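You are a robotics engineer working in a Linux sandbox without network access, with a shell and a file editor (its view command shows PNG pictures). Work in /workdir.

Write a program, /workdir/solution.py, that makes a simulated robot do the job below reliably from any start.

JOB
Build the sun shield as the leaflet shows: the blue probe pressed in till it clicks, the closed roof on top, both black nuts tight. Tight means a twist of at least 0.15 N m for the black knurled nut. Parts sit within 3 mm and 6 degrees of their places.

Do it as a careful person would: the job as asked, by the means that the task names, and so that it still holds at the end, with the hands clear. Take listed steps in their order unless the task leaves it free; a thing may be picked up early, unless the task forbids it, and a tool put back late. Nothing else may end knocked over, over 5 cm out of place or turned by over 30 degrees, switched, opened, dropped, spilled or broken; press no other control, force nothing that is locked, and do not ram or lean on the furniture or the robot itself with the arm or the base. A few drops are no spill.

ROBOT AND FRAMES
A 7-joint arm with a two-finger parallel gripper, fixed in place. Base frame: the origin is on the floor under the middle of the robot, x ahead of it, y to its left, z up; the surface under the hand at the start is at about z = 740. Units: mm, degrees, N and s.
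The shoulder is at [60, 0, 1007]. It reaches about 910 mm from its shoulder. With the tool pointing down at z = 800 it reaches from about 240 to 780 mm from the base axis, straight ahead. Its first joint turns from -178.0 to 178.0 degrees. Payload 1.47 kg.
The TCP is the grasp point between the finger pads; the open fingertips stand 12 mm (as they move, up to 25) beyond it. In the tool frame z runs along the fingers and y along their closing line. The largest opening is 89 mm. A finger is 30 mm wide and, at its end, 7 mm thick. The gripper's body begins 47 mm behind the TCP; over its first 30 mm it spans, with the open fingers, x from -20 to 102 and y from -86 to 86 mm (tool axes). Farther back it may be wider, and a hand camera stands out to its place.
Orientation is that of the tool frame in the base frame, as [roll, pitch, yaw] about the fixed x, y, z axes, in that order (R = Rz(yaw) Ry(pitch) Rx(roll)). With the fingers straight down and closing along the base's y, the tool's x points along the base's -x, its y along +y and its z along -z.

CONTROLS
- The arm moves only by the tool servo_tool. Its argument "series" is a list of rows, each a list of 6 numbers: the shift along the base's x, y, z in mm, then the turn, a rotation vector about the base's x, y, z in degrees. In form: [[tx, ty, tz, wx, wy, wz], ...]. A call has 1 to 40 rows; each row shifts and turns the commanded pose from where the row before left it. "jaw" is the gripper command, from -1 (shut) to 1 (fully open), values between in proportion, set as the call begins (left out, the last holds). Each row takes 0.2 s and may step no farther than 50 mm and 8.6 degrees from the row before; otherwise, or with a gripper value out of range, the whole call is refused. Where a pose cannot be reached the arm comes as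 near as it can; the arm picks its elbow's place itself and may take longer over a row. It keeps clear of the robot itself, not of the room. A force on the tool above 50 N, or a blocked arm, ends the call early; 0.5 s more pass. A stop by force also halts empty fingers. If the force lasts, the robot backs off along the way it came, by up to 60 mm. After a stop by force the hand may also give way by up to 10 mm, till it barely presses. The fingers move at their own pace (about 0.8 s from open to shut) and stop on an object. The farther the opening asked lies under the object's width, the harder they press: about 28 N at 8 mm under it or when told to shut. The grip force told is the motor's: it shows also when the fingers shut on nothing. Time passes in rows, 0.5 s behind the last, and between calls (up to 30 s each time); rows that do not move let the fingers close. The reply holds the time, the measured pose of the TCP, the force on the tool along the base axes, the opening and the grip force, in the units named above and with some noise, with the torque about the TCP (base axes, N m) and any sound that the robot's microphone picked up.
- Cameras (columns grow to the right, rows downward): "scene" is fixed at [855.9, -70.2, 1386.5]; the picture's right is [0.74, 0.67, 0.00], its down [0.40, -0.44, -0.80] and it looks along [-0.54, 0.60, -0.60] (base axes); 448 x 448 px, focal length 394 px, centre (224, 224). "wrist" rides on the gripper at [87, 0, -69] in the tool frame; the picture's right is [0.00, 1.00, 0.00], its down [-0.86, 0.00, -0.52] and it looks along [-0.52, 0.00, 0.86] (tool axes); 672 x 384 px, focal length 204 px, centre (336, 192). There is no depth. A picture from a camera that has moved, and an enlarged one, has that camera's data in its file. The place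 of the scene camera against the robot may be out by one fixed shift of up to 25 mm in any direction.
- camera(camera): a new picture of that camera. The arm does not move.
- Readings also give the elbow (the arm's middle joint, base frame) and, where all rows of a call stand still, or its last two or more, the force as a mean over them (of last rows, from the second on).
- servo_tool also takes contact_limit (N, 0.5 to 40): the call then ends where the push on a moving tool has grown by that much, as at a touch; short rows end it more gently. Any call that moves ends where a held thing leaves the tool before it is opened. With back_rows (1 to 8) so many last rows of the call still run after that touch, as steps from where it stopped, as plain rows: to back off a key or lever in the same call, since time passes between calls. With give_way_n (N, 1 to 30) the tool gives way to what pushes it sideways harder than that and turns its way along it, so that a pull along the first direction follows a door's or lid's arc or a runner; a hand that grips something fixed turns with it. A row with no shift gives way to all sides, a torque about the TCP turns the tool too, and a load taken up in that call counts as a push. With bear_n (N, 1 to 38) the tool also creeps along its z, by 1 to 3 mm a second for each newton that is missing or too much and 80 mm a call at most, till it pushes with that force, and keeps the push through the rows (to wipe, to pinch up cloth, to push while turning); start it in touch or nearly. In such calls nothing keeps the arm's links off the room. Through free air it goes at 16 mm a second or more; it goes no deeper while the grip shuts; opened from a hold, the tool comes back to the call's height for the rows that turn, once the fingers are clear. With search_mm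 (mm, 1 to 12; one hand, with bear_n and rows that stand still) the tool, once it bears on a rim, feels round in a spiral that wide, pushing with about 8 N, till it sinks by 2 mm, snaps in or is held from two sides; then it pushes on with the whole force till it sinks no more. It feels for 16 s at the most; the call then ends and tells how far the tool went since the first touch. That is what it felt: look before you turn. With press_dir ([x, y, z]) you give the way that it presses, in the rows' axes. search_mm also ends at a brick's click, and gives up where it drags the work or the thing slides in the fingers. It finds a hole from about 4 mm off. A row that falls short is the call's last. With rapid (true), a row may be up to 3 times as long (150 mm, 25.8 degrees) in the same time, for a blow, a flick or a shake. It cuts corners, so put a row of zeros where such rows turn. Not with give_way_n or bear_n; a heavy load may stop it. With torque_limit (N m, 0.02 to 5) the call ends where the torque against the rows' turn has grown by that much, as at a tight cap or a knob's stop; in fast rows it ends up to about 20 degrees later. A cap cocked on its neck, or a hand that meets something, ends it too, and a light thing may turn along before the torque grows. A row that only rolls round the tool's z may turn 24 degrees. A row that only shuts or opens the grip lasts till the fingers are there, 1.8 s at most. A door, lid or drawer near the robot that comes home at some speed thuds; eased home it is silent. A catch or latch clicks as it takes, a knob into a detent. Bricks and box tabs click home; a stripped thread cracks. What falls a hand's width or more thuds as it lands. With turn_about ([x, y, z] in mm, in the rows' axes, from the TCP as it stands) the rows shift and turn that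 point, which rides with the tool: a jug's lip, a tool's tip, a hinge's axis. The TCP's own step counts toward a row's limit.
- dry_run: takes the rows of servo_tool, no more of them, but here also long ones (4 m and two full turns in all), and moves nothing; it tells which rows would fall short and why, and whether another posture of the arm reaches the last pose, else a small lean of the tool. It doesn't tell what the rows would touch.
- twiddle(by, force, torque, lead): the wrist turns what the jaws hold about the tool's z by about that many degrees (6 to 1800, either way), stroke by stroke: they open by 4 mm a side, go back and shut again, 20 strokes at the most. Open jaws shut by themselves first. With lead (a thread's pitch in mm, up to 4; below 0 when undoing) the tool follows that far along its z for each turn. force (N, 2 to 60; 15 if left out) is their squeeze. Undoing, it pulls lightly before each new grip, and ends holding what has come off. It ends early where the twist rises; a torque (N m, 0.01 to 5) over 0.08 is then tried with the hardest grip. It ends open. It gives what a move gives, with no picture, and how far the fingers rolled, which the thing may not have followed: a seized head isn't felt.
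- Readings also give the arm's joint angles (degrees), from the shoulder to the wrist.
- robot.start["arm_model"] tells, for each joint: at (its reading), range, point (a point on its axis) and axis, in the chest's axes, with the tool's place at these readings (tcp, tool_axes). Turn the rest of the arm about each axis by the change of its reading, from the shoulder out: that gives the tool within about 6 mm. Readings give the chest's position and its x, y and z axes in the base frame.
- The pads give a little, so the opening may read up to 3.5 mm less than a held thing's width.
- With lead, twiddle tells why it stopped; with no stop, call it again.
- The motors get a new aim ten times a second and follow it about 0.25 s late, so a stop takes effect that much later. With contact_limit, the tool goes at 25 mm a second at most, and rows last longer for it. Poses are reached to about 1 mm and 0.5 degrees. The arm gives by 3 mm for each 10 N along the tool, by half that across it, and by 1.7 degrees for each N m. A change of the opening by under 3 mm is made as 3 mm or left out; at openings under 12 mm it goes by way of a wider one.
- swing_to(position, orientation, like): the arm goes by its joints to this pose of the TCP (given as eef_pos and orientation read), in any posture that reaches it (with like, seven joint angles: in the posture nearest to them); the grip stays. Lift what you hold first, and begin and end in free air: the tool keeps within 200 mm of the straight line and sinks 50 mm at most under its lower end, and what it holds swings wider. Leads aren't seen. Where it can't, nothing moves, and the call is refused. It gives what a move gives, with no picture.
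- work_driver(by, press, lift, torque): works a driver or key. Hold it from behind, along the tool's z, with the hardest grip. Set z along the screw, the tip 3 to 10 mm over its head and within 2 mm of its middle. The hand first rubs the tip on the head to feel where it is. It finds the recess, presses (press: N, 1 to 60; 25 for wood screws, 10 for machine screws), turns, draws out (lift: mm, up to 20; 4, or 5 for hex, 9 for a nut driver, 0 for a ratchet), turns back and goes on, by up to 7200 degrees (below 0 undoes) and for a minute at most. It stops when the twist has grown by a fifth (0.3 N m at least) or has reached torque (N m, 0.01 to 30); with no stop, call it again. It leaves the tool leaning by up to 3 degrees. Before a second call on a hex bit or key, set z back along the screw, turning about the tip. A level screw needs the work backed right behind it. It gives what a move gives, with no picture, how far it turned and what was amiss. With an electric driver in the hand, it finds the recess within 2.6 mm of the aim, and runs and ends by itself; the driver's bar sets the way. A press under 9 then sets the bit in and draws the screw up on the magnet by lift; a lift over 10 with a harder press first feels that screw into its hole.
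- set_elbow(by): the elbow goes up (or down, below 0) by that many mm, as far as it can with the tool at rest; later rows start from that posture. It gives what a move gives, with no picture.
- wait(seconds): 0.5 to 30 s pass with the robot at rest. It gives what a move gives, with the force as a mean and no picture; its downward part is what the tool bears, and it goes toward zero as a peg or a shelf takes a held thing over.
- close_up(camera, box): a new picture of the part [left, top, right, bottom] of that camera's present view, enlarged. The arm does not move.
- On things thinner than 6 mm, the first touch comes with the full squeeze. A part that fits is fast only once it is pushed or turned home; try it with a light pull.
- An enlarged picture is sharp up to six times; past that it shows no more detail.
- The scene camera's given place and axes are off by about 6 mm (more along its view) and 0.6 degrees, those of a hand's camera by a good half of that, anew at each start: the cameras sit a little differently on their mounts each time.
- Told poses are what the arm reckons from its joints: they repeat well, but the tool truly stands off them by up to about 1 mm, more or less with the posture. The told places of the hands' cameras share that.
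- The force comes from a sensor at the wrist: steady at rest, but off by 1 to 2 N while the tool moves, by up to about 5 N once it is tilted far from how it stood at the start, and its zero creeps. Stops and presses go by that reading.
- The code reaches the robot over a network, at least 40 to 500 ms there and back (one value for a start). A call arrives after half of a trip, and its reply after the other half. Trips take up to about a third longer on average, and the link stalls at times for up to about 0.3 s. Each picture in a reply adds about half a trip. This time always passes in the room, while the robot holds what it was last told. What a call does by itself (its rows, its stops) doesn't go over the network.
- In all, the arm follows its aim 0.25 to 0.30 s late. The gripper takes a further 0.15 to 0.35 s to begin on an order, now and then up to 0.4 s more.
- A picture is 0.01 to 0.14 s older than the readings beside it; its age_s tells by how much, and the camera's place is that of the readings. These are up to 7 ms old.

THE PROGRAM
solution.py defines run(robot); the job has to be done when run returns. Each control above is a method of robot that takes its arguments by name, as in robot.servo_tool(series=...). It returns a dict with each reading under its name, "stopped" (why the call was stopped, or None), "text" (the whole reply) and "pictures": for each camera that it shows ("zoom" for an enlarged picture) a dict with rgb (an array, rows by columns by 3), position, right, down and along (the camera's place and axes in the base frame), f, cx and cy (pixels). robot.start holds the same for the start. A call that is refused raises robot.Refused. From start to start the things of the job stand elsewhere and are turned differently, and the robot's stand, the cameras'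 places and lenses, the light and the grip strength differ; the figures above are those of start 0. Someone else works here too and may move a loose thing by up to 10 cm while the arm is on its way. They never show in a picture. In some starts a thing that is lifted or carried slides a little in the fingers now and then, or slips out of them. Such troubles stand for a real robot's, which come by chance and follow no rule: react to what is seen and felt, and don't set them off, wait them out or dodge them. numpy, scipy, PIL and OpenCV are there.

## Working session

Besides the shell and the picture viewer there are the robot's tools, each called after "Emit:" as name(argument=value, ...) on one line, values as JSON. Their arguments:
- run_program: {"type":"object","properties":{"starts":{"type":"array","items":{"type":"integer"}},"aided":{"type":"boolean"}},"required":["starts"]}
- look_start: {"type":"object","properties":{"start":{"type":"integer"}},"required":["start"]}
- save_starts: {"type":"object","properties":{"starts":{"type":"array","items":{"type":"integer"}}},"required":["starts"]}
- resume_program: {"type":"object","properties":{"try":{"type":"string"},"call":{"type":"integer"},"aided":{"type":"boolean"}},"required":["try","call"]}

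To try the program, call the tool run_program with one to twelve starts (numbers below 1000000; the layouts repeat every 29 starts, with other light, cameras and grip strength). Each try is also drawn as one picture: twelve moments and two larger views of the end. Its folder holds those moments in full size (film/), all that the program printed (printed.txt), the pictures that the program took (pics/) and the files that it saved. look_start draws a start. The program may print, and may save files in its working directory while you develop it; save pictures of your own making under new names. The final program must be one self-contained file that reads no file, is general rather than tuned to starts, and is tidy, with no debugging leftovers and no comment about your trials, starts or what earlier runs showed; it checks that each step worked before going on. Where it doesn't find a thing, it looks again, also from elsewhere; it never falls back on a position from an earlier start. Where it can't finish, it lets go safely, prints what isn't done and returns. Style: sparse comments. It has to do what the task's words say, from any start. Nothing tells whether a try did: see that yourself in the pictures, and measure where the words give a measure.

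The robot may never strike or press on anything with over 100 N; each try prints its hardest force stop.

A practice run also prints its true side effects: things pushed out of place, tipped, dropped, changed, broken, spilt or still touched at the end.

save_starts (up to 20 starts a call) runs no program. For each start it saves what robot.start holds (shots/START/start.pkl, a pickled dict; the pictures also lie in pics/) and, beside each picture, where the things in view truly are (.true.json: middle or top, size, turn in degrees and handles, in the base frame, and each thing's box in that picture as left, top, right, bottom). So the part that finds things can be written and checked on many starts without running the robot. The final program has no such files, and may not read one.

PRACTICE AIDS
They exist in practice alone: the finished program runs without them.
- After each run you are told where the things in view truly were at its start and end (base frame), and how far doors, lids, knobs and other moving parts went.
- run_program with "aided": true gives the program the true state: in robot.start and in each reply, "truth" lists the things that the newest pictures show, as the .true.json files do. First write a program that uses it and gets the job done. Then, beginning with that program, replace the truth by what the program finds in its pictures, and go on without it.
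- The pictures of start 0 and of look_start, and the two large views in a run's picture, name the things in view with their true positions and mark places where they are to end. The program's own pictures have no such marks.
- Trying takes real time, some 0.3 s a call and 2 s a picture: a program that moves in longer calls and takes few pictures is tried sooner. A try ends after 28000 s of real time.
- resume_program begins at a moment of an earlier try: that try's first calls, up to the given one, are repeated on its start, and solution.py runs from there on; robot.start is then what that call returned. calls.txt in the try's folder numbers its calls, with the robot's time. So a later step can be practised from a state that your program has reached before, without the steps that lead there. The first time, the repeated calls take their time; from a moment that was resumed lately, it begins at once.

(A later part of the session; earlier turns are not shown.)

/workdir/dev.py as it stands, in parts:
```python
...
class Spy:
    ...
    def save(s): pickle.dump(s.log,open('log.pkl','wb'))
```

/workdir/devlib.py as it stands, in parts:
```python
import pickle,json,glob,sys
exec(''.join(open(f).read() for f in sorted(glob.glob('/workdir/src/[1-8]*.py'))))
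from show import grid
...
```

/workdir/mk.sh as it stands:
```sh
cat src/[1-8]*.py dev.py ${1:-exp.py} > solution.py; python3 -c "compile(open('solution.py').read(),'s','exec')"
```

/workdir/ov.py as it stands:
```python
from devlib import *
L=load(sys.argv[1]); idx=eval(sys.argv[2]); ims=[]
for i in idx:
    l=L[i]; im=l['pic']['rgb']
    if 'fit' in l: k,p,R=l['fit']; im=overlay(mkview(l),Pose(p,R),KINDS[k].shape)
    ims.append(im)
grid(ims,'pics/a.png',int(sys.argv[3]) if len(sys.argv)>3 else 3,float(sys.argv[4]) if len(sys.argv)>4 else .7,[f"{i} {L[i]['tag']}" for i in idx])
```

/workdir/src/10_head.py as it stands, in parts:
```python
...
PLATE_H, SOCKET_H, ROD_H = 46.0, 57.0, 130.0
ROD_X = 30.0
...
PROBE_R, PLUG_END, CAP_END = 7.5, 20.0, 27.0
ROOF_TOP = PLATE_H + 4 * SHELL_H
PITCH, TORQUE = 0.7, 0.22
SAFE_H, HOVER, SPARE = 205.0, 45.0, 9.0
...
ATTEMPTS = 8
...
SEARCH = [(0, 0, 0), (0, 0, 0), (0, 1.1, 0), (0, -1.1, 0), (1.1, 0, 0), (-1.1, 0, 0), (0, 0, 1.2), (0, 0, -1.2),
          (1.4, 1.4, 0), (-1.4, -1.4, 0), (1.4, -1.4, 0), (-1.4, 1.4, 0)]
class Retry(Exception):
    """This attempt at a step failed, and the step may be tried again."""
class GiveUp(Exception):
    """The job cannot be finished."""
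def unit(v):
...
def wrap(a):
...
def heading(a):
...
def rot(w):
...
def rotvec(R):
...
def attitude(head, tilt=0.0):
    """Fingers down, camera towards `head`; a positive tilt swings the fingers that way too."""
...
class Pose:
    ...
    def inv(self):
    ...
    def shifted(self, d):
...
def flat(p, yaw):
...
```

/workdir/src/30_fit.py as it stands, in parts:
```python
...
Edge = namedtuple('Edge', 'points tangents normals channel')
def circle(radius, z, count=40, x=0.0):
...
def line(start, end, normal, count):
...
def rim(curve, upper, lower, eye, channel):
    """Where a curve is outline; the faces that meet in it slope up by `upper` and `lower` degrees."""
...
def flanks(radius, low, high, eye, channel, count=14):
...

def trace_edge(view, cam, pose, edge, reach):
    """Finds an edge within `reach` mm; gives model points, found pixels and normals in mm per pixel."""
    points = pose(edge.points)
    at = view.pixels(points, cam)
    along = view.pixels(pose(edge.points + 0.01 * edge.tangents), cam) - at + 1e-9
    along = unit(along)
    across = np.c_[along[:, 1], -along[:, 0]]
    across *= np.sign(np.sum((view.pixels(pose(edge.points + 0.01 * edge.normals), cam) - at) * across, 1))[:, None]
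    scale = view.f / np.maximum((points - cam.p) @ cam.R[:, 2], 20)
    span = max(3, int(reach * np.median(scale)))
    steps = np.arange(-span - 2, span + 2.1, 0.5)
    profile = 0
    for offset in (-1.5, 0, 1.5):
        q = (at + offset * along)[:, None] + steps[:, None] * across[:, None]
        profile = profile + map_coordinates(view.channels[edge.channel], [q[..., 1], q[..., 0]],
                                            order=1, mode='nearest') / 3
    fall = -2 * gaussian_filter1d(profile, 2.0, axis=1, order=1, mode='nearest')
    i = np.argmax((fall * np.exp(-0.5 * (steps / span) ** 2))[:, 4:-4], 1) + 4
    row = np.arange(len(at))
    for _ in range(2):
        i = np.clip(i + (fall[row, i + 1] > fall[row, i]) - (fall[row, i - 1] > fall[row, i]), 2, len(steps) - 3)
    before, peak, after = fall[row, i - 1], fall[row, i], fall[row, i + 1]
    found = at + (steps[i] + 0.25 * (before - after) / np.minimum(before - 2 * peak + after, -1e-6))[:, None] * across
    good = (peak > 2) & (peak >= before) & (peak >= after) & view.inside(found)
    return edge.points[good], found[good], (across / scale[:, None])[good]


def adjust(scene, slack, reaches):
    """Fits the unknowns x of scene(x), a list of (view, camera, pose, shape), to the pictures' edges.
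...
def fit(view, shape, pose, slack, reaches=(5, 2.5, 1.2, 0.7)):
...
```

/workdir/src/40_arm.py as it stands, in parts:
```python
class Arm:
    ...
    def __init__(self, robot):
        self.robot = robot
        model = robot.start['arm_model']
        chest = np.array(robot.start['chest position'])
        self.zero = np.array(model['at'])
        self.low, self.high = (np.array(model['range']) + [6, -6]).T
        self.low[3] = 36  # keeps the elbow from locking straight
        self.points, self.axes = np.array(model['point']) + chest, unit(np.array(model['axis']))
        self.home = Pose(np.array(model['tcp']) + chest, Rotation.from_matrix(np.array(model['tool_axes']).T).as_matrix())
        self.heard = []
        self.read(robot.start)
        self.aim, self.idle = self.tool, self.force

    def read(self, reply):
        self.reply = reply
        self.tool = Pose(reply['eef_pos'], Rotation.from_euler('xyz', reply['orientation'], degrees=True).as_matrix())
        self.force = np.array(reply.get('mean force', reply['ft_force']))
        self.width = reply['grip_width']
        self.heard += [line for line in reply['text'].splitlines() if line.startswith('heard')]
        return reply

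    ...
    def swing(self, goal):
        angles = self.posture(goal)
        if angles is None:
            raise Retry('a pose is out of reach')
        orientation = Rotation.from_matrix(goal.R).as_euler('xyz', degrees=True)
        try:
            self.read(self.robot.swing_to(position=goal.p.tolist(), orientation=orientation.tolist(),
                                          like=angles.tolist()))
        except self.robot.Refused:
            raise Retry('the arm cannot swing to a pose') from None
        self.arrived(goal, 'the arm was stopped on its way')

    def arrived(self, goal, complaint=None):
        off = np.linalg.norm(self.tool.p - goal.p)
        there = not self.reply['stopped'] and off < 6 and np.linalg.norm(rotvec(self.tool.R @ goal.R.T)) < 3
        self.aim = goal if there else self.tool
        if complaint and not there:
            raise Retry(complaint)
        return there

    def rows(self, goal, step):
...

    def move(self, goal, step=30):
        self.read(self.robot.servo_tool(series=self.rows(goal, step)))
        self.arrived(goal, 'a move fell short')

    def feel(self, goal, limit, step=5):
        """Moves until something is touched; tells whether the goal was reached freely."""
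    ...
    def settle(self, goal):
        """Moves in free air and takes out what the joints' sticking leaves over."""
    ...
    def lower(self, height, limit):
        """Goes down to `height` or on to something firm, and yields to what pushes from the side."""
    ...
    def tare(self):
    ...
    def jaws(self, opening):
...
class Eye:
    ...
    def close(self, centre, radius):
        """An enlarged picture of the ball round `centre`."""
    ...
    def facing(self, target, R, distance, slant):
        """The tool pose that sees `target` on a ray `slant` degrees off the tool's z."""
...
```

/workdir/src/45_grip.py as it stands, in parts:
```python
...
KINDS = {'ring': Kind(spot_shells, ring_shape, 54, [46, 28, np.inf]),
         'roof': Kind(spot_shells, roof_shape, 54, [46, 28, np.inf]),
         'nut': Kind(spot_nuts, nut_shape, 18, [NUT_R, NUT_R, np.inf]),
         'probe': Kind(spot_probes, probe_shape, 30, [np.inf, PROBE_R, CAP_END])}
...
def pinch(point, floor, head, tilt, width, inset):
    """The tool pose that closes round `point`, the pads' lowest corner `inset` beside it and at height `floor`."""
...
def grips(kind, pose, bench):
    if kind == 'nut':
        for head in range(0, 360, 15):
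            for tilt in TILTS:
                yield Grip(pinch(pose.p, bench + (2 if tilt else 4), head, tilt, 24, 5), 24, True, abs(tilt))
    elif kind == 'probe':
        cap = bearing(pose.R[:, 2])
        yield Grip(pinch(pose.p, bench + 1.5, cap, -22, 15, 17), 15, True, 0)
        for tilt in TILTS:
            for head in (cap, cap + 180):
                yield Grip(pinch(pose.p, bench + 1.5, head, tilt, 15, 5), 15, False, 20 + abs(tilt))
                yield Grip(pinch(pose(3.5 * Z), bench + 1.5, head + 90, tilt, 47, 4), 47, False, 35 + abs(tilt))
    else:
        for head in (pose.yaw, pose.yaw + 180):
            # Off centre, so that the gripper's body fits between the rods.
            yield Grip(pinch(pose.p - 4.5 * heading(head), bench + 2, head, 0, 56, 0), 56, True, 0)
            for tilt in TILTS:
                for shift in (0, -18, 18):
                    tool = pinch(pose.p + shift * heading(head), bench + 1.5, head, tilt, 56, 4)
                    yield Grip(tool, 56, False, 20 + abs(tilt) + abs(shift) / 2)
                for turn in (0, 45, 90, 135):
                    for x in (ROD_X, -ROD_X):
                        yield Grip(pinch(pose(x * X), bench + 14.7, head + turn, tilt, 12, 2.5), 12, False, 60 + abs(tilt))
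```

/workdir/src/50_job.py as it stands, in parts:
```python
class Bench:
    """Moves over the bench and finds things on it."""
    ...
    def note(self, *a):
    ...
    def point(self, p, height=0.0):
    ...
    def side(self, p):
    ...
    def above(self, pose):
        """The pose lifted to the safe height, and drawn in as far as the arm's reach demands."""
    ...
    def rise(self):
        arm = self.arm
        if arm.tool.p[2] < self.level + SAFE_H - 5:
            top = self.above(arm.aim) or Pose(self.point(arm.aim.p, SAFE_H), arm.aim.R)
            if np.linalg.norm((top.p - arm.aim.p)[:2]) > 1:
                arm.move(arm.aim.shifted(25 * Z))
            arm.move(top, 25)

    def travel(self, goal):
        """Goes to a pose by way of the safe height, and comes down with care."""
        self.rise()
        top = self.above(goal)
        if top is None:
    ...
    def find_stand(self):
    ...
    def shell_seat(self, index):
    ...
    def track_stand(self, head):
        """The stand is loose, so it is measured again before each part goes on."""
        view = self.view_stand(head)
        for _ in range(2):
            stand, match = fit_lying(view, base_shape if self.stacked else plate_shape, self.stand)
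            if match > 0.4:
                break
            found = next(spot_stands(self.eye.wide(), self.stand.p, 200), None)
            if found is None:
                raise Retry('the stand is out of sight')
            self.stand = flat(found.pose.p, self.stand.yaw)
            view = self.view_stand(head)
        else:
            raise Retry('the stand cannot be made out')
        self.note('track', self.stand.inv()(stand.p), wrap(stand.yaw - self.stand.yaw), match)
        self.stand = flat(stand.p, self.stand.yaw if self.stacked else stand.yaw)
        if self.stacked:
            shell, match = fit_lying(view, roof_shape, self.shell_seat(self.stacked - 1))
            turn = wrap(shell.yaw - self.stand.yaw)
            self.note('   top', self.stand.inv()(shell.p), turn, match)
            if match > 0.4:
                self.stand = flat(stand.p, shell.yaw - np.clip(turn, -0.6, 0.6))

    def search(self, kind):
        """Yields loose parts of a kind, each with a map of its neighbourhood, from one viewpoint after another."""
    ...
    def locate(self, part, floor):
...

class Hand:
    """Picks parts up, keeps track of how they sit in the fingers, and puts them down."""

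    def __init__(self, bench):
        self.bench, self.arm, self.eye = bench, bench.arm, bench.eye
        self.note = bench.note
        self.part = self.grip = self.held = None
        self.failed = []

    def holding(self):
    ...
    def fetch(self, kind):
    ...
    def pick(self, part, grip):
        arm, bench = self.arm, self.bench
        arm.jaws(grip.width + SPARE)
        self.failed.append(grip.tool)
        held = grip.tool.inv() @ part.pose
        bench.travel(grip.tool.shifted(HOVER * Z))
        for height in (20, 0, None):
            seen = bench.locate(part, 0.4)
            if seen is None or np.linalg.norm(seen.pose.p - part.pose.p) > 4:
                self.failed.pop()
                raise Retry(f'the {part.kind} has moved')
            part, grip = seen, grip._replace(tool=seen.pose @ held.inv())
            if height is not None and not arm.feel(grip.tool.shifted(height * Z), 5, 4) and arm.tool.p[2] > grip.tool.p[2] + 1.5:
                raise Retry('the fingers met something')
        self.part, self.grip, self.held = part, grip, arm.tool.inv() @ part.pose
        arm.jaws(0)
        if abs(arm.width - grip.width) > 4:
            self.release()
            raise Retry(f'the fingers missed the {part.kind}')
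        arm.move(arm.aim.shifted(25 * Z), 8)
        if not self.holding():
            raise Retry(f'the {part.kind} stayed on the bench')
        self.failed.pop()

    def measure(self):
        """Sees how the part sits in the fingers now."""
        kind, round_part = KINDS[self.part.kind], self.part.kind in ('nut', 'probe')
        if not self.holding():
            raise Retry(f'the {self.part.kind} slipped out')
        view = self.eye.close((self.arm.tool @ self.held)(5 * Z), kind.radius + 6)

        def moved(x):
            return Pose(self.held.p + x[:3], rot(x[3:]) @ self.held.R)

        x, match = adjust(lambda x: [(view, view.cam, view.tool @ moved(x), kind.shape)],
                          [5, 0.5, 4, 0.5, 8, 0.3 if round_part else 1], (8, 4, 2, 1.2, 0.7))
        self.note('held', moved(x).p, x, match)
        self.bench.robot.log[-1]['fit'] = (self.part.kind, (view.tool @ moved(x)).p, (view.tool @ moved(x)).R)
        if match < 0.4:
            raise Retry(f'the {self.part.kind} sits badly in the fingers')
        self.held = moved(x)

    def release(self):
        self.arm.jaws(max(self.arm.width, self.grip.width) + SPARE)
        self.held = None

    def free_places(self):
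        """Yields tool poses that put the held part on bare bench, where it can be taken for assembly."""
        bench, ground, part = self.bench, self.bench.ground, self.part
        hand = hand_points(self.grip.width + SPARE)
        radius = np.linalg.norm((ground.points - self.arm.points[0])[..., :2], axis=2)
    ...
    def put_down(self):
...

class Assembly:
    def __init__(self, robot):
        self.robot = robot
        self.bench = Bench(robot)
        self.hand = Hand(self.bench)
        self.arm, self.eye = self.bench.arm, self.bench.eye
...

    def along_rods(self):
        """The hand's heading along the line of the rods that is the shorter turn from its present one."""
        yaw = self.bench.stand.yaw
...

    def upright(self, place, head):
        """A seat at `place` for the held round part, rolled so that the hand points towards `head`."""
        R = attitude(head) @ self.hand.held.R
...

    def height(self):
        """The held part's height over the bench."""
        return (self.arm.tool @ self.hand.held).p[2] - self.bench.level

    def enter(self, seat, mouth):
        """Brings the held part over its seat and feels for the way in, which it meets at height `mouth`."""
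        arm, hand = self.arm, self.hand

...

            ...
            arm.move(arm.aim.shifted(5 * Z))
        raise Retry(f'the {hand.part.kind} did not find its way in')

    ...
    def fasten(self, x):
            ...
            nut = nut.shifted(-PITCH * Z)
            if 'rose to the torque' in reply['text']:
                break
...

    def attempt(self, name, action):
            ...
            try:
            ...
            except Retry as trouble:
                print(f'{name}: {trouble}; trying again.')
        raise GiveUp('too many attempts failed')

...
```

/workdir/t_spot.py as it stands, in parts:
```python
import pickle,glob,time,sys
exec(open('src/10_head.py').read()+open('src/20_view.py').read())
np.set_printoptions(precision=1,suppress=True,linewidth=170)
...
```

```bash
cd /workdir && python3 - <<'E'
import re
def sub(f,a,b,cnt=1):
    s=open(f).read(); assert a in s,(f,a); open(f,'w').write(s.replace(a,b,cnt))
sub('src/30_fit.py','''def trace_edge(''','''def held_probe_shape(eye):
    """Between the dark pads, only the cap and the two ends of the blue body show."""
    points, tangents, out = circle(6.05, 11)
    near = out @ eye > 0.3 * np.hypot(eye[0], eye[1])
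    return [*flanks(6.05, 14, 22, eye, 'light', 10), rim(circle(3.8, CAP_END), 90, 30, eye, 'light'),
            rim(circle(6.05, 23.6), 30, 0, eye, 'light'), rim(circle(PROBE_R, -10), 0, -90, eye, 'blue'),
            Edge(points[near], tangents[near], 0 * out[near] + Z, 'blue')]


def trace_edge(''')
sub('src/45_grip.py',"pinch(pose.p, bench + 1.5, cap, -22, 15, 17)","pinch(pose.p, bench + 1.5, cap, -28, 15, 13)")
sub('src/40_arm.py',"""        except self.robot.Refused:
            raise Retry('the arm cannot swing to a pose') from None""","""        except self.robot.Refused as refusal:
            raise Retry(f'the arm cannot swing to a pose ({refusal})') from None""")
s=open('src/50_job.py').read()
a=s.index('class Hand:'); b=s.index('class Assembly:')
open('src/50_bench.py','w').write(s[:a]); open('src/60_hand.py','w').write(s[a:b])
import os; os.remove('src/50_job.py')
sub('src/50_bench.py','''        arm = self.arm
        if arm.tool.p[2] < self.level + SAFE_H - 5:
            top = self.above(arm.aim) or Pose(self.point(arm.aim.p, SAFE_H), arm.aim.R)
            if np.linalg.norm((top.p - arm.aim.p)[:2]) > 1:
                arm.move(arm.aim.shifted(25 * Z))
            arm.move(top, 25)
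''','''        arm = self.arm
        for _ in range(3):
            if arm.tool.p[2] > self.level + SAFE_H - 8:
                return
            top = self.above(arm.aim) or Pose(self.point(arm.aim.p, SAFE_H), arm.aim.R)
            if np.linalg.norm((top.p - arm.aim.p)[:2]) > 1:
                arm.go(arm.aim.shifted(25 * Z))
            arm.go(top, 25)
        if arm.tool.p[2] < self.level + SAFE_H - 30:
            raise Retry('the hand cannot rise')
''')
sub('src/40_arm.py','''    def move(self, goal, step=30):
        self.read(self.robot.servo_tool(series=self.rows(goal, step)))
        self.arrived(goal, 'a move fell short')
''','''    def go(self, goal, step=30):
        self.read(self.robot.servo_tool(series=self.rows(goal, step)))
        return self.arrived(goal)

    def move(self, goal, step=30):
        if not self.go(goal, step):
            raise Retry('a move fell short')
''')
sub('src/40_arm.py','''        self.arrived(goal, 'the arm was stopped on its way')

    def arrived(self, goal, complaint=None):''','''        if not self.arrived(goal):
            raise Retry('the arm was stopped on its way')

    def arrived(self, goal):''')
sub('src/40_arm.py','''        if complaint and not there:
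            raise Retry(complaint)
''','')
sub('src/60_hand.py','''            seen = bench.locate(part, 0.4)
            if seen is None or np.linalg.norm(seen.pose.p - part.pose.p) > 4:
                self.failed.pop()
                raise Retry(f'the {part.kind} has moved')
            part, grip = seen, grip._replace(tool=seen.pose @ held.inv())
''','''            seen = bench.locate(part, 0.35)
            if seen is None or np.linalg.norm(seen.pose.p - part.pose.p) > 4:
                self.failed.pop()
                raise Retry(f'the {part.kind} has moved')
            if seen.score > 0.75:
                part, grip = seen, grip._replace(tool=seen.pose @ held.inv())
''')
s=open('src/60_hand.py').read()
a=s.index('    def measure'); b=s.index('    def release')
s=s[:a]+'''    def measure(self):
        """Sees how the part sits in the fingers now."""
        name = self.part.kind
        if not self.holding():
            raise Retry(f'the {name} slipped out')
        view = self.eye.close((self.arm.tool @ self.held)(5 * Z), KINDS[name].radius + 6)
        shape = held_probe_shape if name == 'probe' else KINDS[name].shape

        def moved(x):
            return Pose(self.held.p + x[:3], rot(x[3:]) @ self.held.R)

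        slack = [5, 0.5, 4, 0.5, 8, 0.3 if name in ('nut', 'probe') else 1]
        fits = [adjust(lambda x: [(view, view.cam, view.tool @ moved(x), shape)], slack, reaches)
                for reaches in ((3, 1.5, 0.7), (8, 4, 2, 1.2, 0.7))]
        x, match = fits[1] if fits[1][1] > fits[0][1] + 0.05 else fits[0]
        self.note('held', moved(x).p, x, match, fits[0][1], fits[1][1])
        if match < 0.4:
            raise Retry(f'the {name} sits badly in the fingers')
        if name == 'probe':
            # Seen nearly end on, its distance is too vague to trust a small change.
            ray = unit(self.held.p - self.eye.mount.p)
            x[:3] -= np.clip(x[:3] @ ray, -1.5, 1.5) * ray
        self.held = moved(x)
        self.bench.robot.log[-1]['fit'] = (name, (view.tool @ self.held).p, (view.tool @ self.held).R)

'''+s[b:]
open('src/60_hand.py','w').write(s)
E
cat > src/70_job.py <<'E'
class Assembly:
    """The steps of the leaflet. Each first looks whether it is done, so that it can be repeated."""

    def __init__(self, robot):
        self.robot = robot
        self.bench = Bench(robot)
        self.hand = Hand(self.bench)
        self.arm, self.eye = self.bench.arm, self.bench.eye
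        self.note = self.bench.note

    def along_rods(self):
        """The hand's heading along the line of the rods that is the shorter turn from its present one."""
        yaw = self.bench.stand.yaw
        return min((yaw, yaw + 180), key=lambda head: abs(wrap(head - self.arm.tool.yaw)))

    def across_rods(self):
        """The hand's heading across the line of the rods, away from the robot."""
        stand = self.bench.stand
        return min((stand.yaw + 90, stand.yaw - 90), key=lambda head: abs(wrap(head - self.bench.side(stand.p))))

    def upright(self, place, head):
        """A seat at `place` for the held round part, rolled so that the hand points towards `head`."""
        R = attitude(head) @ self.hand.held.R
        swing = np.cross(R[:, 2], Z)
        angle = np.degrees(np.arctan2(np.linalg.norm(swing), R[2, 2]))
        return Pose(place, rot(angle * unit(swing + 1e-12)) @ R)

    def height(self):
        """The held part's height over the bench."""
        return (self.arm.tool @ self.hand.held).p[2] - self.bench.level

    def enter(self, seat, mouth, limit):
        """Brings the held part over its seat and feels for the way in, which it meets at height `mouth`."""
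        arm, hand = self.arm, self.hand

        def tool(height, dx=0, dy=0, turn=0):
            place = self.bench.point(seat.p + self.bench.stand.R @ [dx, dy, 0], height)
            return Pose(place, rot(turn * Z) @ seat.R) @ hand.held.inv()

        self.bench.travel(tool(mouth + 14))
        arm.tare()
        for offset in SEARCH:
            hand.measure()
            arm.settle(tool(mouth + 2.5, *offset))
            arm.feel(arm.aim.shifted(-9 * Z), limit, 1.5)
            self.note('enter', offset, self.bench.stand.inv()((arm.tool @ hand.held).p), arm.force - arm.idle)
            if not hand.holding():
                raise Retry(f'the {hand.part.kind} slipped out')
            if self.height() < mouth - 2.5:
                return
            arm.move(arm.aim.shifted(5 * Z))
        raise Retry(f'the {hand.part.kind} did not find its way in')

    def sink(self, height, limit):
        self.arm.lower(self.arm.tool.p[2] + height - self.height(), limit)
        self.note('sink', self.bench.stand.inv()((self.arm.tool @ self.hand.held).p), self.arm.force - self.arm.idle)

    def probe_gap(self):
        """How far the probe in the socket stands above its home, or None if the socket is empty."""
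        bench = self.bench
        bench.track_stand(self.across_rods())
        home = bench.stand.shifted(PROBE_HOME * Z)
        bench.travel(self.eye.facing(home.p, attitude(self.across_rods()), 250, 35))
        view = self.eye.close(home.p, 34)
        pose, match = fit(view, probe_shape, home.shifted(2 * Z), [0.3, 0.3, 4, 0.5, 0.5, 0.1])
        self.note('probe gap', home.inv()(pose.p), rotvec(pose.R @ home.R.T), match)
        self.robot.log[-1]['fit'] = ('probe', pose.p, pose.R)
        return pose.p[2] - home.p[2] if match > 0.5 else None

    def plug_in(self):
        arm, bench, hand = self.arm, self.bench, self.hand
        hand.fetch('probe')
        head = self.across_rods()
        bench.track_stand(head)
        hand.measure()
        self.enter(self.upright(bench.stand.p, head), SOCKET_H + PLUG_END, 5)
        self.sink(PROBE_HOME + 2, 5)
        self.push_home()
        hand.measure()
        if self.height() > SOCKET_H + PLUG_END - 2 and not arm.clicked:
            raise Retry('the plug did not go in')
        hand.release()
        arm.move(arm.aim.shifted(-20 * heading(head) + 10 * Z), 10)

    def push_home(self):
        for limit in (18, 32):
            if not self.arm.clicked:
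                self.arm.feel(self.arm.aim.shifted(-14 * Z), limit, 2)
                self.note('push', limit, self.bench.stand.inv()((self.arm.tool).p), self.arm.force - self.arm.idle, self.arm.clicked)

    def press_probe(self, gap):
        """Takes the standing probe by its cap, with the fingertips over its shoulder, and pushes."""
        arm, bench = self.arm, self.bench
        shoulder = bench.stand((PROBE_HOME + gap + 12.5) * Z)
        grip = pinch(shoulder, shoulder[2], self.across_rods(), 0, 12, 0)
        arm.jaws(12 + SPARE)
        bench.travel(grip)
        arm.jaws(0)
        arm.clicked = False
        self.push_home()
        arm.jaws(12 + SPARE)

    def insert_probe(self, again):
        gap = self.probe_gap() if again else None
        if gap is None:
            self.arm.clicked = False
            self.plug_in()
            gap = self.probe_gap()
        if gap is not None and (gap > 2 or not self.arm.clicked):
            self.press_probe(gap)
            gap = self.probe_gap()
        if gap is None or gap > 2:
            raise Retry('the probe is not home')

    def shell_on(self, kind):
        """Whether the next shell lies in its place."""
        bench = self.bench
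        view = bench.track_stand(self.along_rods())
        seat = bench.shell_seat(bench.stacked)
        pose, match = fit(view, KINDS[kind].shape, seat, [2, 2, 4, 1, 1, 2])
        self.note('seated?', kind, seat.inv()(pose.p), rotvec(pose.R @ seat.R.T), match)
        self.robot.log[-1]['fit'] = (kind, pose.p, pose.R)
        return match > 0.5 and np.abs(pose.p - seat.p).max() < 3 and pose.R[2, 2] > 0.997

    def stack(self, kind, again):
        bench, hand = self.bench, self.hand
        if not (again and self.shell_on(kind)):
            hand.fetch(kind)
            head = self.along_rods()
            bench.track_stand(head)
            hand.measure()
            seat = bench.shell_seat(bench.stacked)
            if (seat @ hand.held.inv()).R[:, 0] @ heading(head) < 0:
                seat = flat(seat.p, seat.yaw + 180)
            self.enter(seat, ROD_H, 4)
            self.sink(seat.p[2] - bench.level - 3, 5)
            hand.release()
            if not self.shell_on(kind):
                raise Retry(f'the {kind} is not in its place')
        bench.stacked += 1

    def nut_on(self, x):
        """The pose of the nut on the rod at x, or None if the rod is bare."""
        bench = self.bench
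        bench.track_stand(self.across_rods())
        seat = Pose(bench.stand([x, 0, ROOF_TOP]))
        bench.travel(self.eye.facing(seat(8 * Z), attitude(self.across_rods()), 190, 35))
        return self.see_nut(seat, (2, 11))

    def see_nut(self, guess, lifts=(0,)):
        view = self.eye.close(guess(10 * Z), 24)
        pose, match = max((fit(view, nut_shape, guess.shifted(lift * Z), [0.7, 0.7, 3, 0.5, 0.5, 0.1]) for lift in lifts),
                          key=lambda result: result[1])
        self.note('nut', self.bench.stand.inv()(pose.p), rotvec(pose.R), match)
        self.robot.log[-1]['fit'] = ('nut', pose.p, pose.R)
        return Pose(pose.p) if match > 0.5 else None

    def set_nut(self, x):
        bench, hand = self.bench, self.hand
        hand.fetch('nut')
        head = self.across_rods()
        bench.track_stand(head)
        hand.measure()
        self.enter(self.upright(bench.stand([x, 0, ROD_H]), head), ROD_H, 4)
        self.sink(ROOF_TOP, 4)
        hand.release()

    def tighten(self, nut):
        arm, bench = self.arm, self.bench
        head = self.across_rods()
        arm.jaws(24 + SPARE)
        bench.travel(pinch(nut.p, nut.p[2] + 5, head, 0, 24, 0))
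        for _ in range(14):
            nut = self.see_nut(nut)
            if nut is None:
                raise Retry('the nut is out of sight')
            arm.settle(pinch(nut.p, nut.p[2] + 4, head, 0, 24, 0))
            reply = arm.read(self.robot.twiddle(by=360, torque=TORQUE, lead=PITCH))
            arm.aim = arm.tool
            if 'rose to the torque' in reply['text']:
                return
            nut = nut.shifted(-PITCH * Z)
        raise Retry('the nut does not get tight')

    def fasten(self, x, again):
        nut = self.nut_on(x) if again else None
        if nut is None:
            self.set_nut(x)
            nut = self.nut_on(x)
        if nut is None:
            raise Retry('the nut is not on its rod')
        self.tighten(nut)
        nut = self.nut_on(x)
        if nut is None or nut.p[2] > self.bench.level + ROOF_TOP + 2:
            raise Retry('the nut is not down on the roof')

    def attempt(self, name, step):
        for count in range(ATTEMPTS):
            try:
                if self.hand.holding():
                    self.hand.put_down()
                self.hand.held = None
                return step(count > 0)
            except Retry as trouble:
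                print(f'{name}: {trouble}; trying again.')
        raise GiveUp('too many attempts failed')

    def build(self):
        self.bench.find_stand()
        self.attempt('probe', self.insert_probe)
        for kind in ('ring', 'ring', 'ring', 'roof'):
            self.attempt(kind, lambda again: self.stack(kind, again))
        for x in (ROD_X, -ROD_X):
            self.attempt('nut', lambda again: self.fasten(x, again))
E
python3 - <<'E'
def sub(f,a,b,cnt=1):
    s=open(f).read(); assert a in s,(f,a); open(f,'w').write(s.replace(a,b,cnt))
import os; os.chdir('/workdir')
sub('src/10_head.py',"ROOF_TOP =","PROBE_HOME = SOCKET_H + 10.5\nROOF_TOP =")
sub('src/40_arm.py',"self.heard = []","self.clicked = False")
sub('src/40_arm.py',"self.heard += [line for line in reply['text'].splitlines() if line.startswith('heard')]",
 "self.clicked |= any(line.startswith('heard') and ('snap' in line or 'click' in line)\n                            for line in reply['text'].splitlines())")
sub('src/50_bench.py',"""np.clip(turn, -0.6, 0.6))
""","""np.clip(turn, -0.6, 0.6))
        return view
""")
E
cat > exp.py <<'E'
def run(robot):
    spy=Spy(robot); job=Assembly(spy); spy.job=job
    try:
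        job.build(); print('DONE')
    except GiveUp as e: print('GIVEUP',e)
    finally:
        spy.save()
E
sh mk.sh
```

```text
(no output)
```

Emit:
run_program(starts=[2,8], aided=true)

```text
start 2: the program ran to its end; ended at 393 s after 255 calls; force stops 0; side effects: sh probe is still touched; picture: runs/014_start2/film.png
truly, at the start (base frame, mm): white louvre ring middle [140.0, 420.0, 749.0], turned 149.0 degrees; white louvre ring middle [180.0, 601.0, 749.0], turned 70.0 degrees; white louvre ring middle [450.0, 487.0, 749.0], turned 133.0 degrees; white shield roof middle [214.0, 306.0, 749.0], turned 105.0 degrees; blue air probe middle [458.0, 304.0, 747.0], turned 105.0 degrees; black knurled nut middle [224.0, 503.0, 747.0], turned -131.0 degrees; black knurled nut middle [397.0, 223.0, 747.0], turned -155.0 degrees; wooden probe holder middle [327.0, 260.0, 747.0], turned -45.0 degrees; shield stand middle [313.0, 423.0, 805.0], turned -45.0 degrees
truly, at the end (base frame, mm): white louvre ring middle [140.0, 420.0, 749.0], turned 149.0 degrees; white louvre ring middle [180.0, 601.0, 749.0], turned 70.0 degrees; white louvre ring middle [450.0, 487.0, 749.0], turned 133.0 degrees; white shield roof middle [214.0, 306.0, 749.0], turned 105.0 degrees; blue air probe middle [255.0, 367.0, 938.0], turned -160.0 degrees; black knurled nut middle [224.0, 503.0, 747.0], turned -131.0 degrees; black knurled nut middle [397.0, 223.0, 747.0], turned -155.0 degrees; shield stand middle [313.0, 423.0, 805.0], turned -45.0 degrees; wooden probe holder middle [327.0, 260.0, 747.0], turned -45.0 degrees; scrap tray middle [223.0, 753.0, 754.0], turned -45.0 degrees
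82.8  372.06 771.35] [ 0.1   0.24 -0.85]
268.4 track [0.09 0.09 0.  ] 0.1536188691558209 0.9693877551020408
271.2 probe gap [0. 0. 2.] [0. 0. 0.] 0.0
275.5 locate probe [486.4  359.58 748.3 ] [-0.89  0.37  0.  ] 1.0
275.5 grip probe 15 True 0 1.5 107.3667692374643
284.9 locate probe [485.8  361.01 748.3 ] [-0.6   1.42  0.  ] 0.9767441860465116
287.2 locate probe [485.66 361.45 748.3 ] [-0.14  0.45  0.  ] 0.9318181818181818
289.3 locate probe [485.57 361.58 748.3 ] [-0.09  0.13  0.  ] 0.7954545454545454
296.7 track [-0.28 -0.01  0.  ] -0.06446322695006756 0.9693877551020408
296.7 held [-0.44  0.03 25.96] [-1.23  0.58  0.53 -0.06  0.   -0.04] 0.881578947368421 0.881578947368421 0.881578947368421
probe: the arm cannot swing to a pose (it found no way there; nothing moved); trying again.
309.9 put down [422.85 350.15 771.35] [ 0.25  0.15 -0.65]
316.0 track [ 0.23 -0.06  0.  ] 0.019769523691820723 0.9693877551020408
318.8 probe gap [-0.  0.  2.] [0. 0. 0.] 0.0
322.9 locate probe [426.41 337.54 748.3 ] [-0.79  0.34  0.  ] 1.0
322.9 grip probe 15 True 0 1.4 107.44818575584955
332.1 locate probe [425.89 338.93 748.3 ] [-0.52  1.39  0.  ] 0.9770114942528736
334.5 locate probe [425.98 339.15 748.3 ] [0.1  0.22 0.  ] 0.9318181818181818
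336.6 locate probe [425.6  339.59 748.3 ] [-0.38  0.44  0.  ] 0.6477272727272727
343.7 track [0.13 0.03 0.  ] 0.014076895625066754 0.9591836734693877
343.7 held [-0.54  0.11 26.2 ] [-0.85 -0.58  0.97 -0.16  0.06 -0.11] 0.8947368421052632 0.8947368421052632 0.8947368421052632
probe: the arm cannot swing to a pose (it found no way there; nothing moved); trying again.
356.6 put down [480.7  370.11 771.35] [ 0.4  -0.21 -0.65]
362.5 track [-0.22  0.09  0.  ] -0.018194713031164156 0.9693877551020408
366.7 probe gap [-0.03 -0.    2.  ] [-0.02 -0.02  0.  ] 0.011363636363636364
370.9 locate probe [484.82 357.52 748.3 ] [-0.41  1.18  0.  ] 1.0
370.9 grip probe 15 True 0 1.5 107.82918313026852
380.2 locate probe [484.14 358.44 748.3 ] [-0.68  0.92  0.  ] 0.9772727272727273
382.6 locate probe [484.13 358.58 748.3 ] [-0.01  0.14  0.  ] 0.9204545454545454
384.8 locate probe [484.   359.04 748.3 ] [-0.13  0.46  0.  ] 0.7727272727272727
392.1 track [-0.07 -0.02  0.  ] -0.020568884140345745 0.9744897959183674
392.1 held [ 0.08 -0.03 25.82] [-1.18  0.56  0.99 -0.05 -0.16 -0.04] 0.881578947368421 0.881578947368421 0.881578947368421
probe: the arm cannot swing to a pose (it found no way there; nothing moved); trying again.
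GIVEUP too many attempts failed

start 8: the program ran to its end; ended at 181 s after 128 calls; force stops 0; side effects: sh foot is still touched; picture: runs/014_start8/film.png
truly, at the start (base frame, mm): white louvre ring middle [283.0, 480.0, 749.0], turned -78.0 degrees; white louvre ring middle [584.0, 545.0, 749.0], turned 169.0 degrees; white louvre ring middle [331.0, 658.0, 749.0], turned 89.0 degrees; white shield roof middle [541.0, 407.0, 749.0], turned 157.0 degrees; blue air probe middle [644.0, 403.0, 747.0], turned -71.0 degrees; black knurled nut middle [552.0, 633.0, 747.0], turned -87.0 degrees; black knurled nut middle [561.0, 302.0, 747.0], turned 7.0 degrees
truly, at the end (base frame, mm): white louvre ring middle [283.0, 480.0, 749.0], turned -78.0 degrees; white louvre ring middle [584.0, 545.0, 749.0], turned 169.0 degrees; white louvre ring middle [331.0, 658.0, 749.0], turned 89.0 degrees; white shield roof middle [541.0, 407.0, 749.0], turned 157.0 degrees; blue air probe middle [455.0, 495.0, 813.0], turned -122.0 degrees; black knurled nut middle [552.0, 633.0, 747.0], turned -87.0 degrees; black knurled nut middle [561.0, 302.0, 747.0], turned 7.0 degrees; shield stand middle [454.0, 494.0, 805.0], turned -45.0 degrees; wooden probe holder middle [468.0, 331.0, 747.0], turned -45.0 degrees; shield leaflet middle [688.0, 747.0, 873.0], turned -41.0 degrees; scrap tray middle [364.0, 824.0, 754.0], turned -45.0 degrees
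7.3  747.93] [-0.89  2.25  0.  ] 1.0
32.3 grip probe 15 True 0 8.4 -71.20684901034895
43.1 locate probe [642.79 407.4  747.93] [0.32 0.1  0.  ] 0.7126436781609196
45.3 locate probe [642.88 407.09 747.93] [ 0.41 -0.21  0.  ] 0.625
47.1 locate probe [643.09 407.55 747.93] [0.62 0.25 0.  ] 0.5517241379310345
54.5 track [-0.14  0.01  0.  ] -0.0244432860081929 0.9744897959183674
54.5 held [ 0.08  0.05 24.44] [-0.54 -0.03 -0.88 -0.03  0.77 -0.02] 0.8947368421052632 0.8947368421052632 0.8947368421052632
63.8 held [ 0.64  0.08 24.14] [ 0.77  0.03 -0.54 -0.01 -0.43 -0.01] 0.7763157894736842 0.7763157894736842 0.7866666666666666
67.7 enter (0, 0, 0) [ 0.57 -0.14 73.65] [0.6  0.1  0.98]
70.1 sink [ 0.57 -0.14 73.65] [0.43 0.03 0.68]
72.2 push 18 [  0.18 -20.24  81.47] [-1.   -2.5  13.28] False
74.2 push 32 [  0.25 -20.73  79.07] [-6.9  -9.8  30.08] False
74.2 held [ 0.93  0.12 22.73] [ 0.89  0.05 -2.09 -0.01 -7.31 -0.01] 0.7105263157894737 0.7105263157894737 0.7333333333333333
probe: a move fell short; trying again.
82.0 track [ 0.01 -0.05  0.  ] -0.0421097226246161 0.9744897959183674
85.2 probe gap [ 0.09 -0.   -0.89] [-0.12  0.2   0.  ] 0.6704545454545454
probe: the hand met something on its way down; trying again.
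97.1 track [0.08 0.02 0.  ] 0.05374532313814484 0.9693877551020408
100.4 probe gap [-0.28  0.   -1.11] [-0.22  0.09 -0.  ] 0.6704545454545454
probe: the hand met something on its way down; trying again.
111.6 track [-0.13  0.26  0.  ] -0.14319134603411499 0.9744897959183674
114.8 probe gap [ 0.04  0.   -0.76] [-0.16  0.13  0.  ] 0.6363636363636364
probe: the hand met something on its way down; trying again.
126.1 track [ 0.31 -0.26  0.  ] 0.13138988172946142 0.9744897959183674
129.3 probe gap [-0.18  0.   -0.91] [-0.19  0.12 -0.  ] 0.6590909090909091
probe: the hand met something on its way down; trying again.
140.8 track [-0.14 -0.06  0.  ] -0.009283889882937046 0.9795918367346939
144.1 probe gap [-0.04  0.   -0.93] [-0.17  0.15  0.  ] 0.6590909090909091
probe: the hand met something on its way down; trying again.
155.3 track [-0.16  0.15  0.  ] -0.05745965804675279 0.9795918367346939
158.5 probe gap [-0.05 -0.   -0.7 ] [-0.15  0.15  0.  ] 0.6477272727272727
probe: the hand met something on its way down; trying again.
169.8 track [ 0.14 -0.02  0.  ] 0.05017250914264082 0.9744897959183674
173.0 probe gap [ 0.02 -0.01 -0.66] [-0.12  0.18  0.  ] 0.6477272727272727
probe: the hand met something on its way down; trying again.
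GIVEUP too many attempts failed
```

```bash
cd /workdir && sed -n 44,72p runs/014_start8/trace.txt | cut -c1-330; head -12 runs/014_start2/printed.txt; python3 ov.py 014_start8 "[21,22,23,25]" 2 1.0
```

```text
44    pic 21 close<measure<plug_in
45 57.7 swing swing<travel<enter  [438.0, 479.1, 945.1] [-179.7, -61.4, 45.1] F [-0.4, 0.2, -0.6] [0.03, -0.09, -0.05] w 14.7 26.4 [ 60  18  -2 136  19 -36  -9] 
46 62.5 servo feel<travel<enter {'contact_limit': 6} [438.2, 478.6, 842.8] [-179.8, -61.4, 45.1] F [-0.2, 0.0, -0.4] [0.02, -0.05, -0.01] w 14.7 26.6 [ 55  36   2 132  14 -50  -5] 
47 63.8 servo hold_still<tare<enter  [438.1, 478.5, 842.6] [-179.8, -61.4, 45.1] F [-0.3, -0.2, -0.48] [0.03, -0.08, -0.02] w 14.7 27.0 [ 55  36   2 132  14 -50  -5] 
48    pic 22 close<measure<enter
49 65.0 servo go<move<settle  [438.1, 478.5, 830.6] [-179.8, -61.9, 45.1] F [-0.5, -0.2, 0.0] [0.01, -0.06, -0.02] w 14.7 26.4 [ 55  39   2 131  13 -52  -4] 
50 65.8 servo go<move<settle  [437.9, 478.4, 831.2] [-179.7, -62.0, 45.0] F [-0.4, -0.1, -0.3] [0.02, -0.06, -0.02] w 14.7 27.1 [ 55  38   2 131  13 -52  -4] 
51 67.7 servo feel<enter<plug_in {'contact_limit': 5} [438.1, 478.1, 825.7] [-179.8, -62.0, 45.1] F [0.3, -0.1, 0.5] [0.01, -0.03, 0.0] w 14.5 27.0 [ 55  40   2 131  13 -53  -4] ["stopped in row 6: the force on the tool changed by as much as was asked; the commanded pose now lies on the row's line, as far along as the tool got"]
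52 68.9 servo feel<lower<sink {'contact_limit': 5} [438.1, 478.1, 825.7] [-179.8, -62.0, 45.1] F [0.2, -0.2, 0.5] [0.0, -0.04, -0.02] w 14.5 26.7 [ 55  40   2 131  13 -53  -4] ["stopped in row 2: the force on the tool changed by as much as was asked; the commanded pose now lies on the row's line, as far along as the tool got"]
53 70.1 servo hold_still<lower<sink  [438.1, 478.1, 825.7] [-179.8, -62.0, 45.1] F [0.13, -0.17, 0.2] [0.01, -0.05, -0.01] w 14.5 26.7 [ 55  40   2 131  13 -53  -4] 
54 72.2 servo feel<push_home<plug_in {'contact_limit': 18} [439.1, 479.7, 821.9] [-179.9, -62.9, 44.9] F [-1.3, -2.7, 12.8] [0.09, -0.2, -0.07] w 14.5 27.0 [ 55  41   2 130  14 -55  -4] 
55 74.2 servo feel<push_home<plug_in {'contact_limit': 32} [438.8, 479.3, 819.5] [-179.8, -64.2, 44.7] F [-7.2, -10.0, 29.6] [0.2, -0.34, -0.07] w 14.5 26.4 [ 55  43   2 130  13 -57  -4] 
56    pic 23 close<measure<plug_in
57 76.1 servo hold_still<jaws<release {'jaw': -0.46} [439.0, 479.8, 818.6] [-179.8, -64.3, 44.7] F [-0.77, -0.98, 0.65] [0.02, -0.05, -0.01] w 23.5 0.2 [ 55  43   2 130  13 -57  -4] 
58 77.3 servo go<move<plug_in  [424.9, 466.8, 810.8] [-179.8, -62.5, 45.2] F [2.2, 1.2, 4.6] [0.08, -0.23, 0.04] w 23.5 0.2 [ 54  42   3 133  13 -58  -3] 
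59 79.2 servo go<rise<travel  [423.2, 464.0, 941.6] [-179.6, -61.6, 45.0] F [-0.5, 0.1, -0.6] [0.04, -0.11, -0.05] w 23.5 0.1 [ 56  16   3 140  20 -39 -10] 
60 82.0 swing swing<travel<view_stand  [394.2, 435.5, 959.0] [179.9, -4.0, 45.2] F [-0.2, 0.0, -0.1] [0.01, -0.04, 0.0] w 23.5 0.1 [ 52  12   0 104  -1  60   8] 
61    pic 24 close<view_stand<track_stand
62 84.1 swing swing<travel<probe_gap  [491.4, 533.4, 945.6] [-179.9, -0.2, 45.0] F [-0.1, 0.0, -0.6] [0.0, -0.02, 0.0] w 23.5 0.0 [51 51  1 45  0 84  6] 
63 85.2 servo feel<travel<probe_gap {'contact_limit': 6} [491.4, 533.2, 936.7] [-179.9, -0.2, 45.0] F [-0.4, 0.0, -0.3] [0.0, -0.07, 0.0] w 23.5 0.0 [51 50  1 48  0 82  6] 
64    pic 25 close<probe_gap<insert_probe
65 86.7 servo hold_still<jaws<press_probe {'jaw': -0.53} [491.4, 533.2, 936.8] [-179.9, -0.2, 45.0] F [-0.16, -0.21, -0.35] [0.03, -0.03, 0.0] w 20.4 0.1 [51 50  1 48  0 82  6] 
66 87.6 servo go<rise<travel  [491.6, 533.5, 946.0] [-179.9, -0.3, 45.0] F [-0.1, 0.0, -0.7] [0.01, -0.01, -0.01] w 20.4 0.1 [51 51  1 45 -1 84  6] 
67 89.0 swing swing<travel<press_probe  [453.4, 494.4, 945.6] [-180.0, -0.1, 45.0] F [-0.3, 0.3, -0.4] [-0.04, -0.04, 0.0] w 20.4 0.1 [51 33  1 74 -1 72  7] 
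68 94.1 servo feel<travel<press_probe {'contact_limit': 6} [453.9, 494.8, 849.8] [-179.9, -0.1, 45.0] F [-0.5, -0.4, 0.6] [0.02, -0.07, 0.01] w 19.9 0.0 [50 38  2 83 -1 59  7] ["stopped in row 21: the force on the tool changed by as much as was asked; the commanded pose now lies on the row's line, as far along as the tool got"]
69 95.7 servo go<rise<travel  [453.1, 494.0, 945.7] [-180.0, -0.1, 45.0] F [0.2, 0.1, -0.2] [-0.01, 0.04, 0.0] w 20.4 0.1 [50 33  2 74 -1 72  7] 
70 97.1 swing swing<travel<view_stand  [394.0, 435.5, 958.4] [179.9, -4.0, 45.0] F [0.0, -0.2, -0.7] [0.03, 0.0, -0.01] w 20.4 0.0 [ 50  12   3 104  -2  60   9] 
71    pic 26 close<view_stand<track_stand
72 99.3 swing swing<travel<probe_gap  [491.8, 533.8, 944.8] [179.9, -0.1, 45.0] F [0.4, -0.2, -0.7] [0.02, 0.06, 0.0] w 20.4 0.1 [50 51  2 44 -2 84  7] 
32.1 calibrate [-0.09 -1.45 -3.28  0.14  0.54 -0.15  2.39  4.46  0.8   0.04] 0.8759036144578313 4
32.1 stand [312.24 423.16 740.8 ] -44.962436732120494
36.4 locate probe [458.28 301.09 748.3 ] [-0.97  1.93  0.  ] 1.0
36.4 grip probe 15 True 0 1.5 104.98001349675152
46.2 locate probe [458.14 301.54 748.3 ] [-0.14  0.45  0.  ] 0.9767441860465116
48.5 locate probe [457.98 301.38 748.3 ] [-0.16 -0.16  0.  ] 0.9204545454545454
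50.6 locate probe [458.04 301.37 748.3 ] [ 0.06 -0.01  0.  ] 0.7159090909090909
58.3 track [-0.22 -0.    0.  ] 0.009552726547781276 0.9744897959183674
58.3 held [-0.56  0.07 26.1 ] [-0.75  0.4   0.71 -0.09  0.28 -0.06] 0.8947368421052632 0.8947368421052632 0.8947368421052632
probe: the arm cannot swing to a pose (it found no way there; nothing moved); trying again.
72.0 put down [386.3  296.86 771.35] [ 0.3   0.44 -0.15]
78.1 track [ 0.3  -0.14  0.  ] -0.0029129044392846026 0.9693877551020408
```

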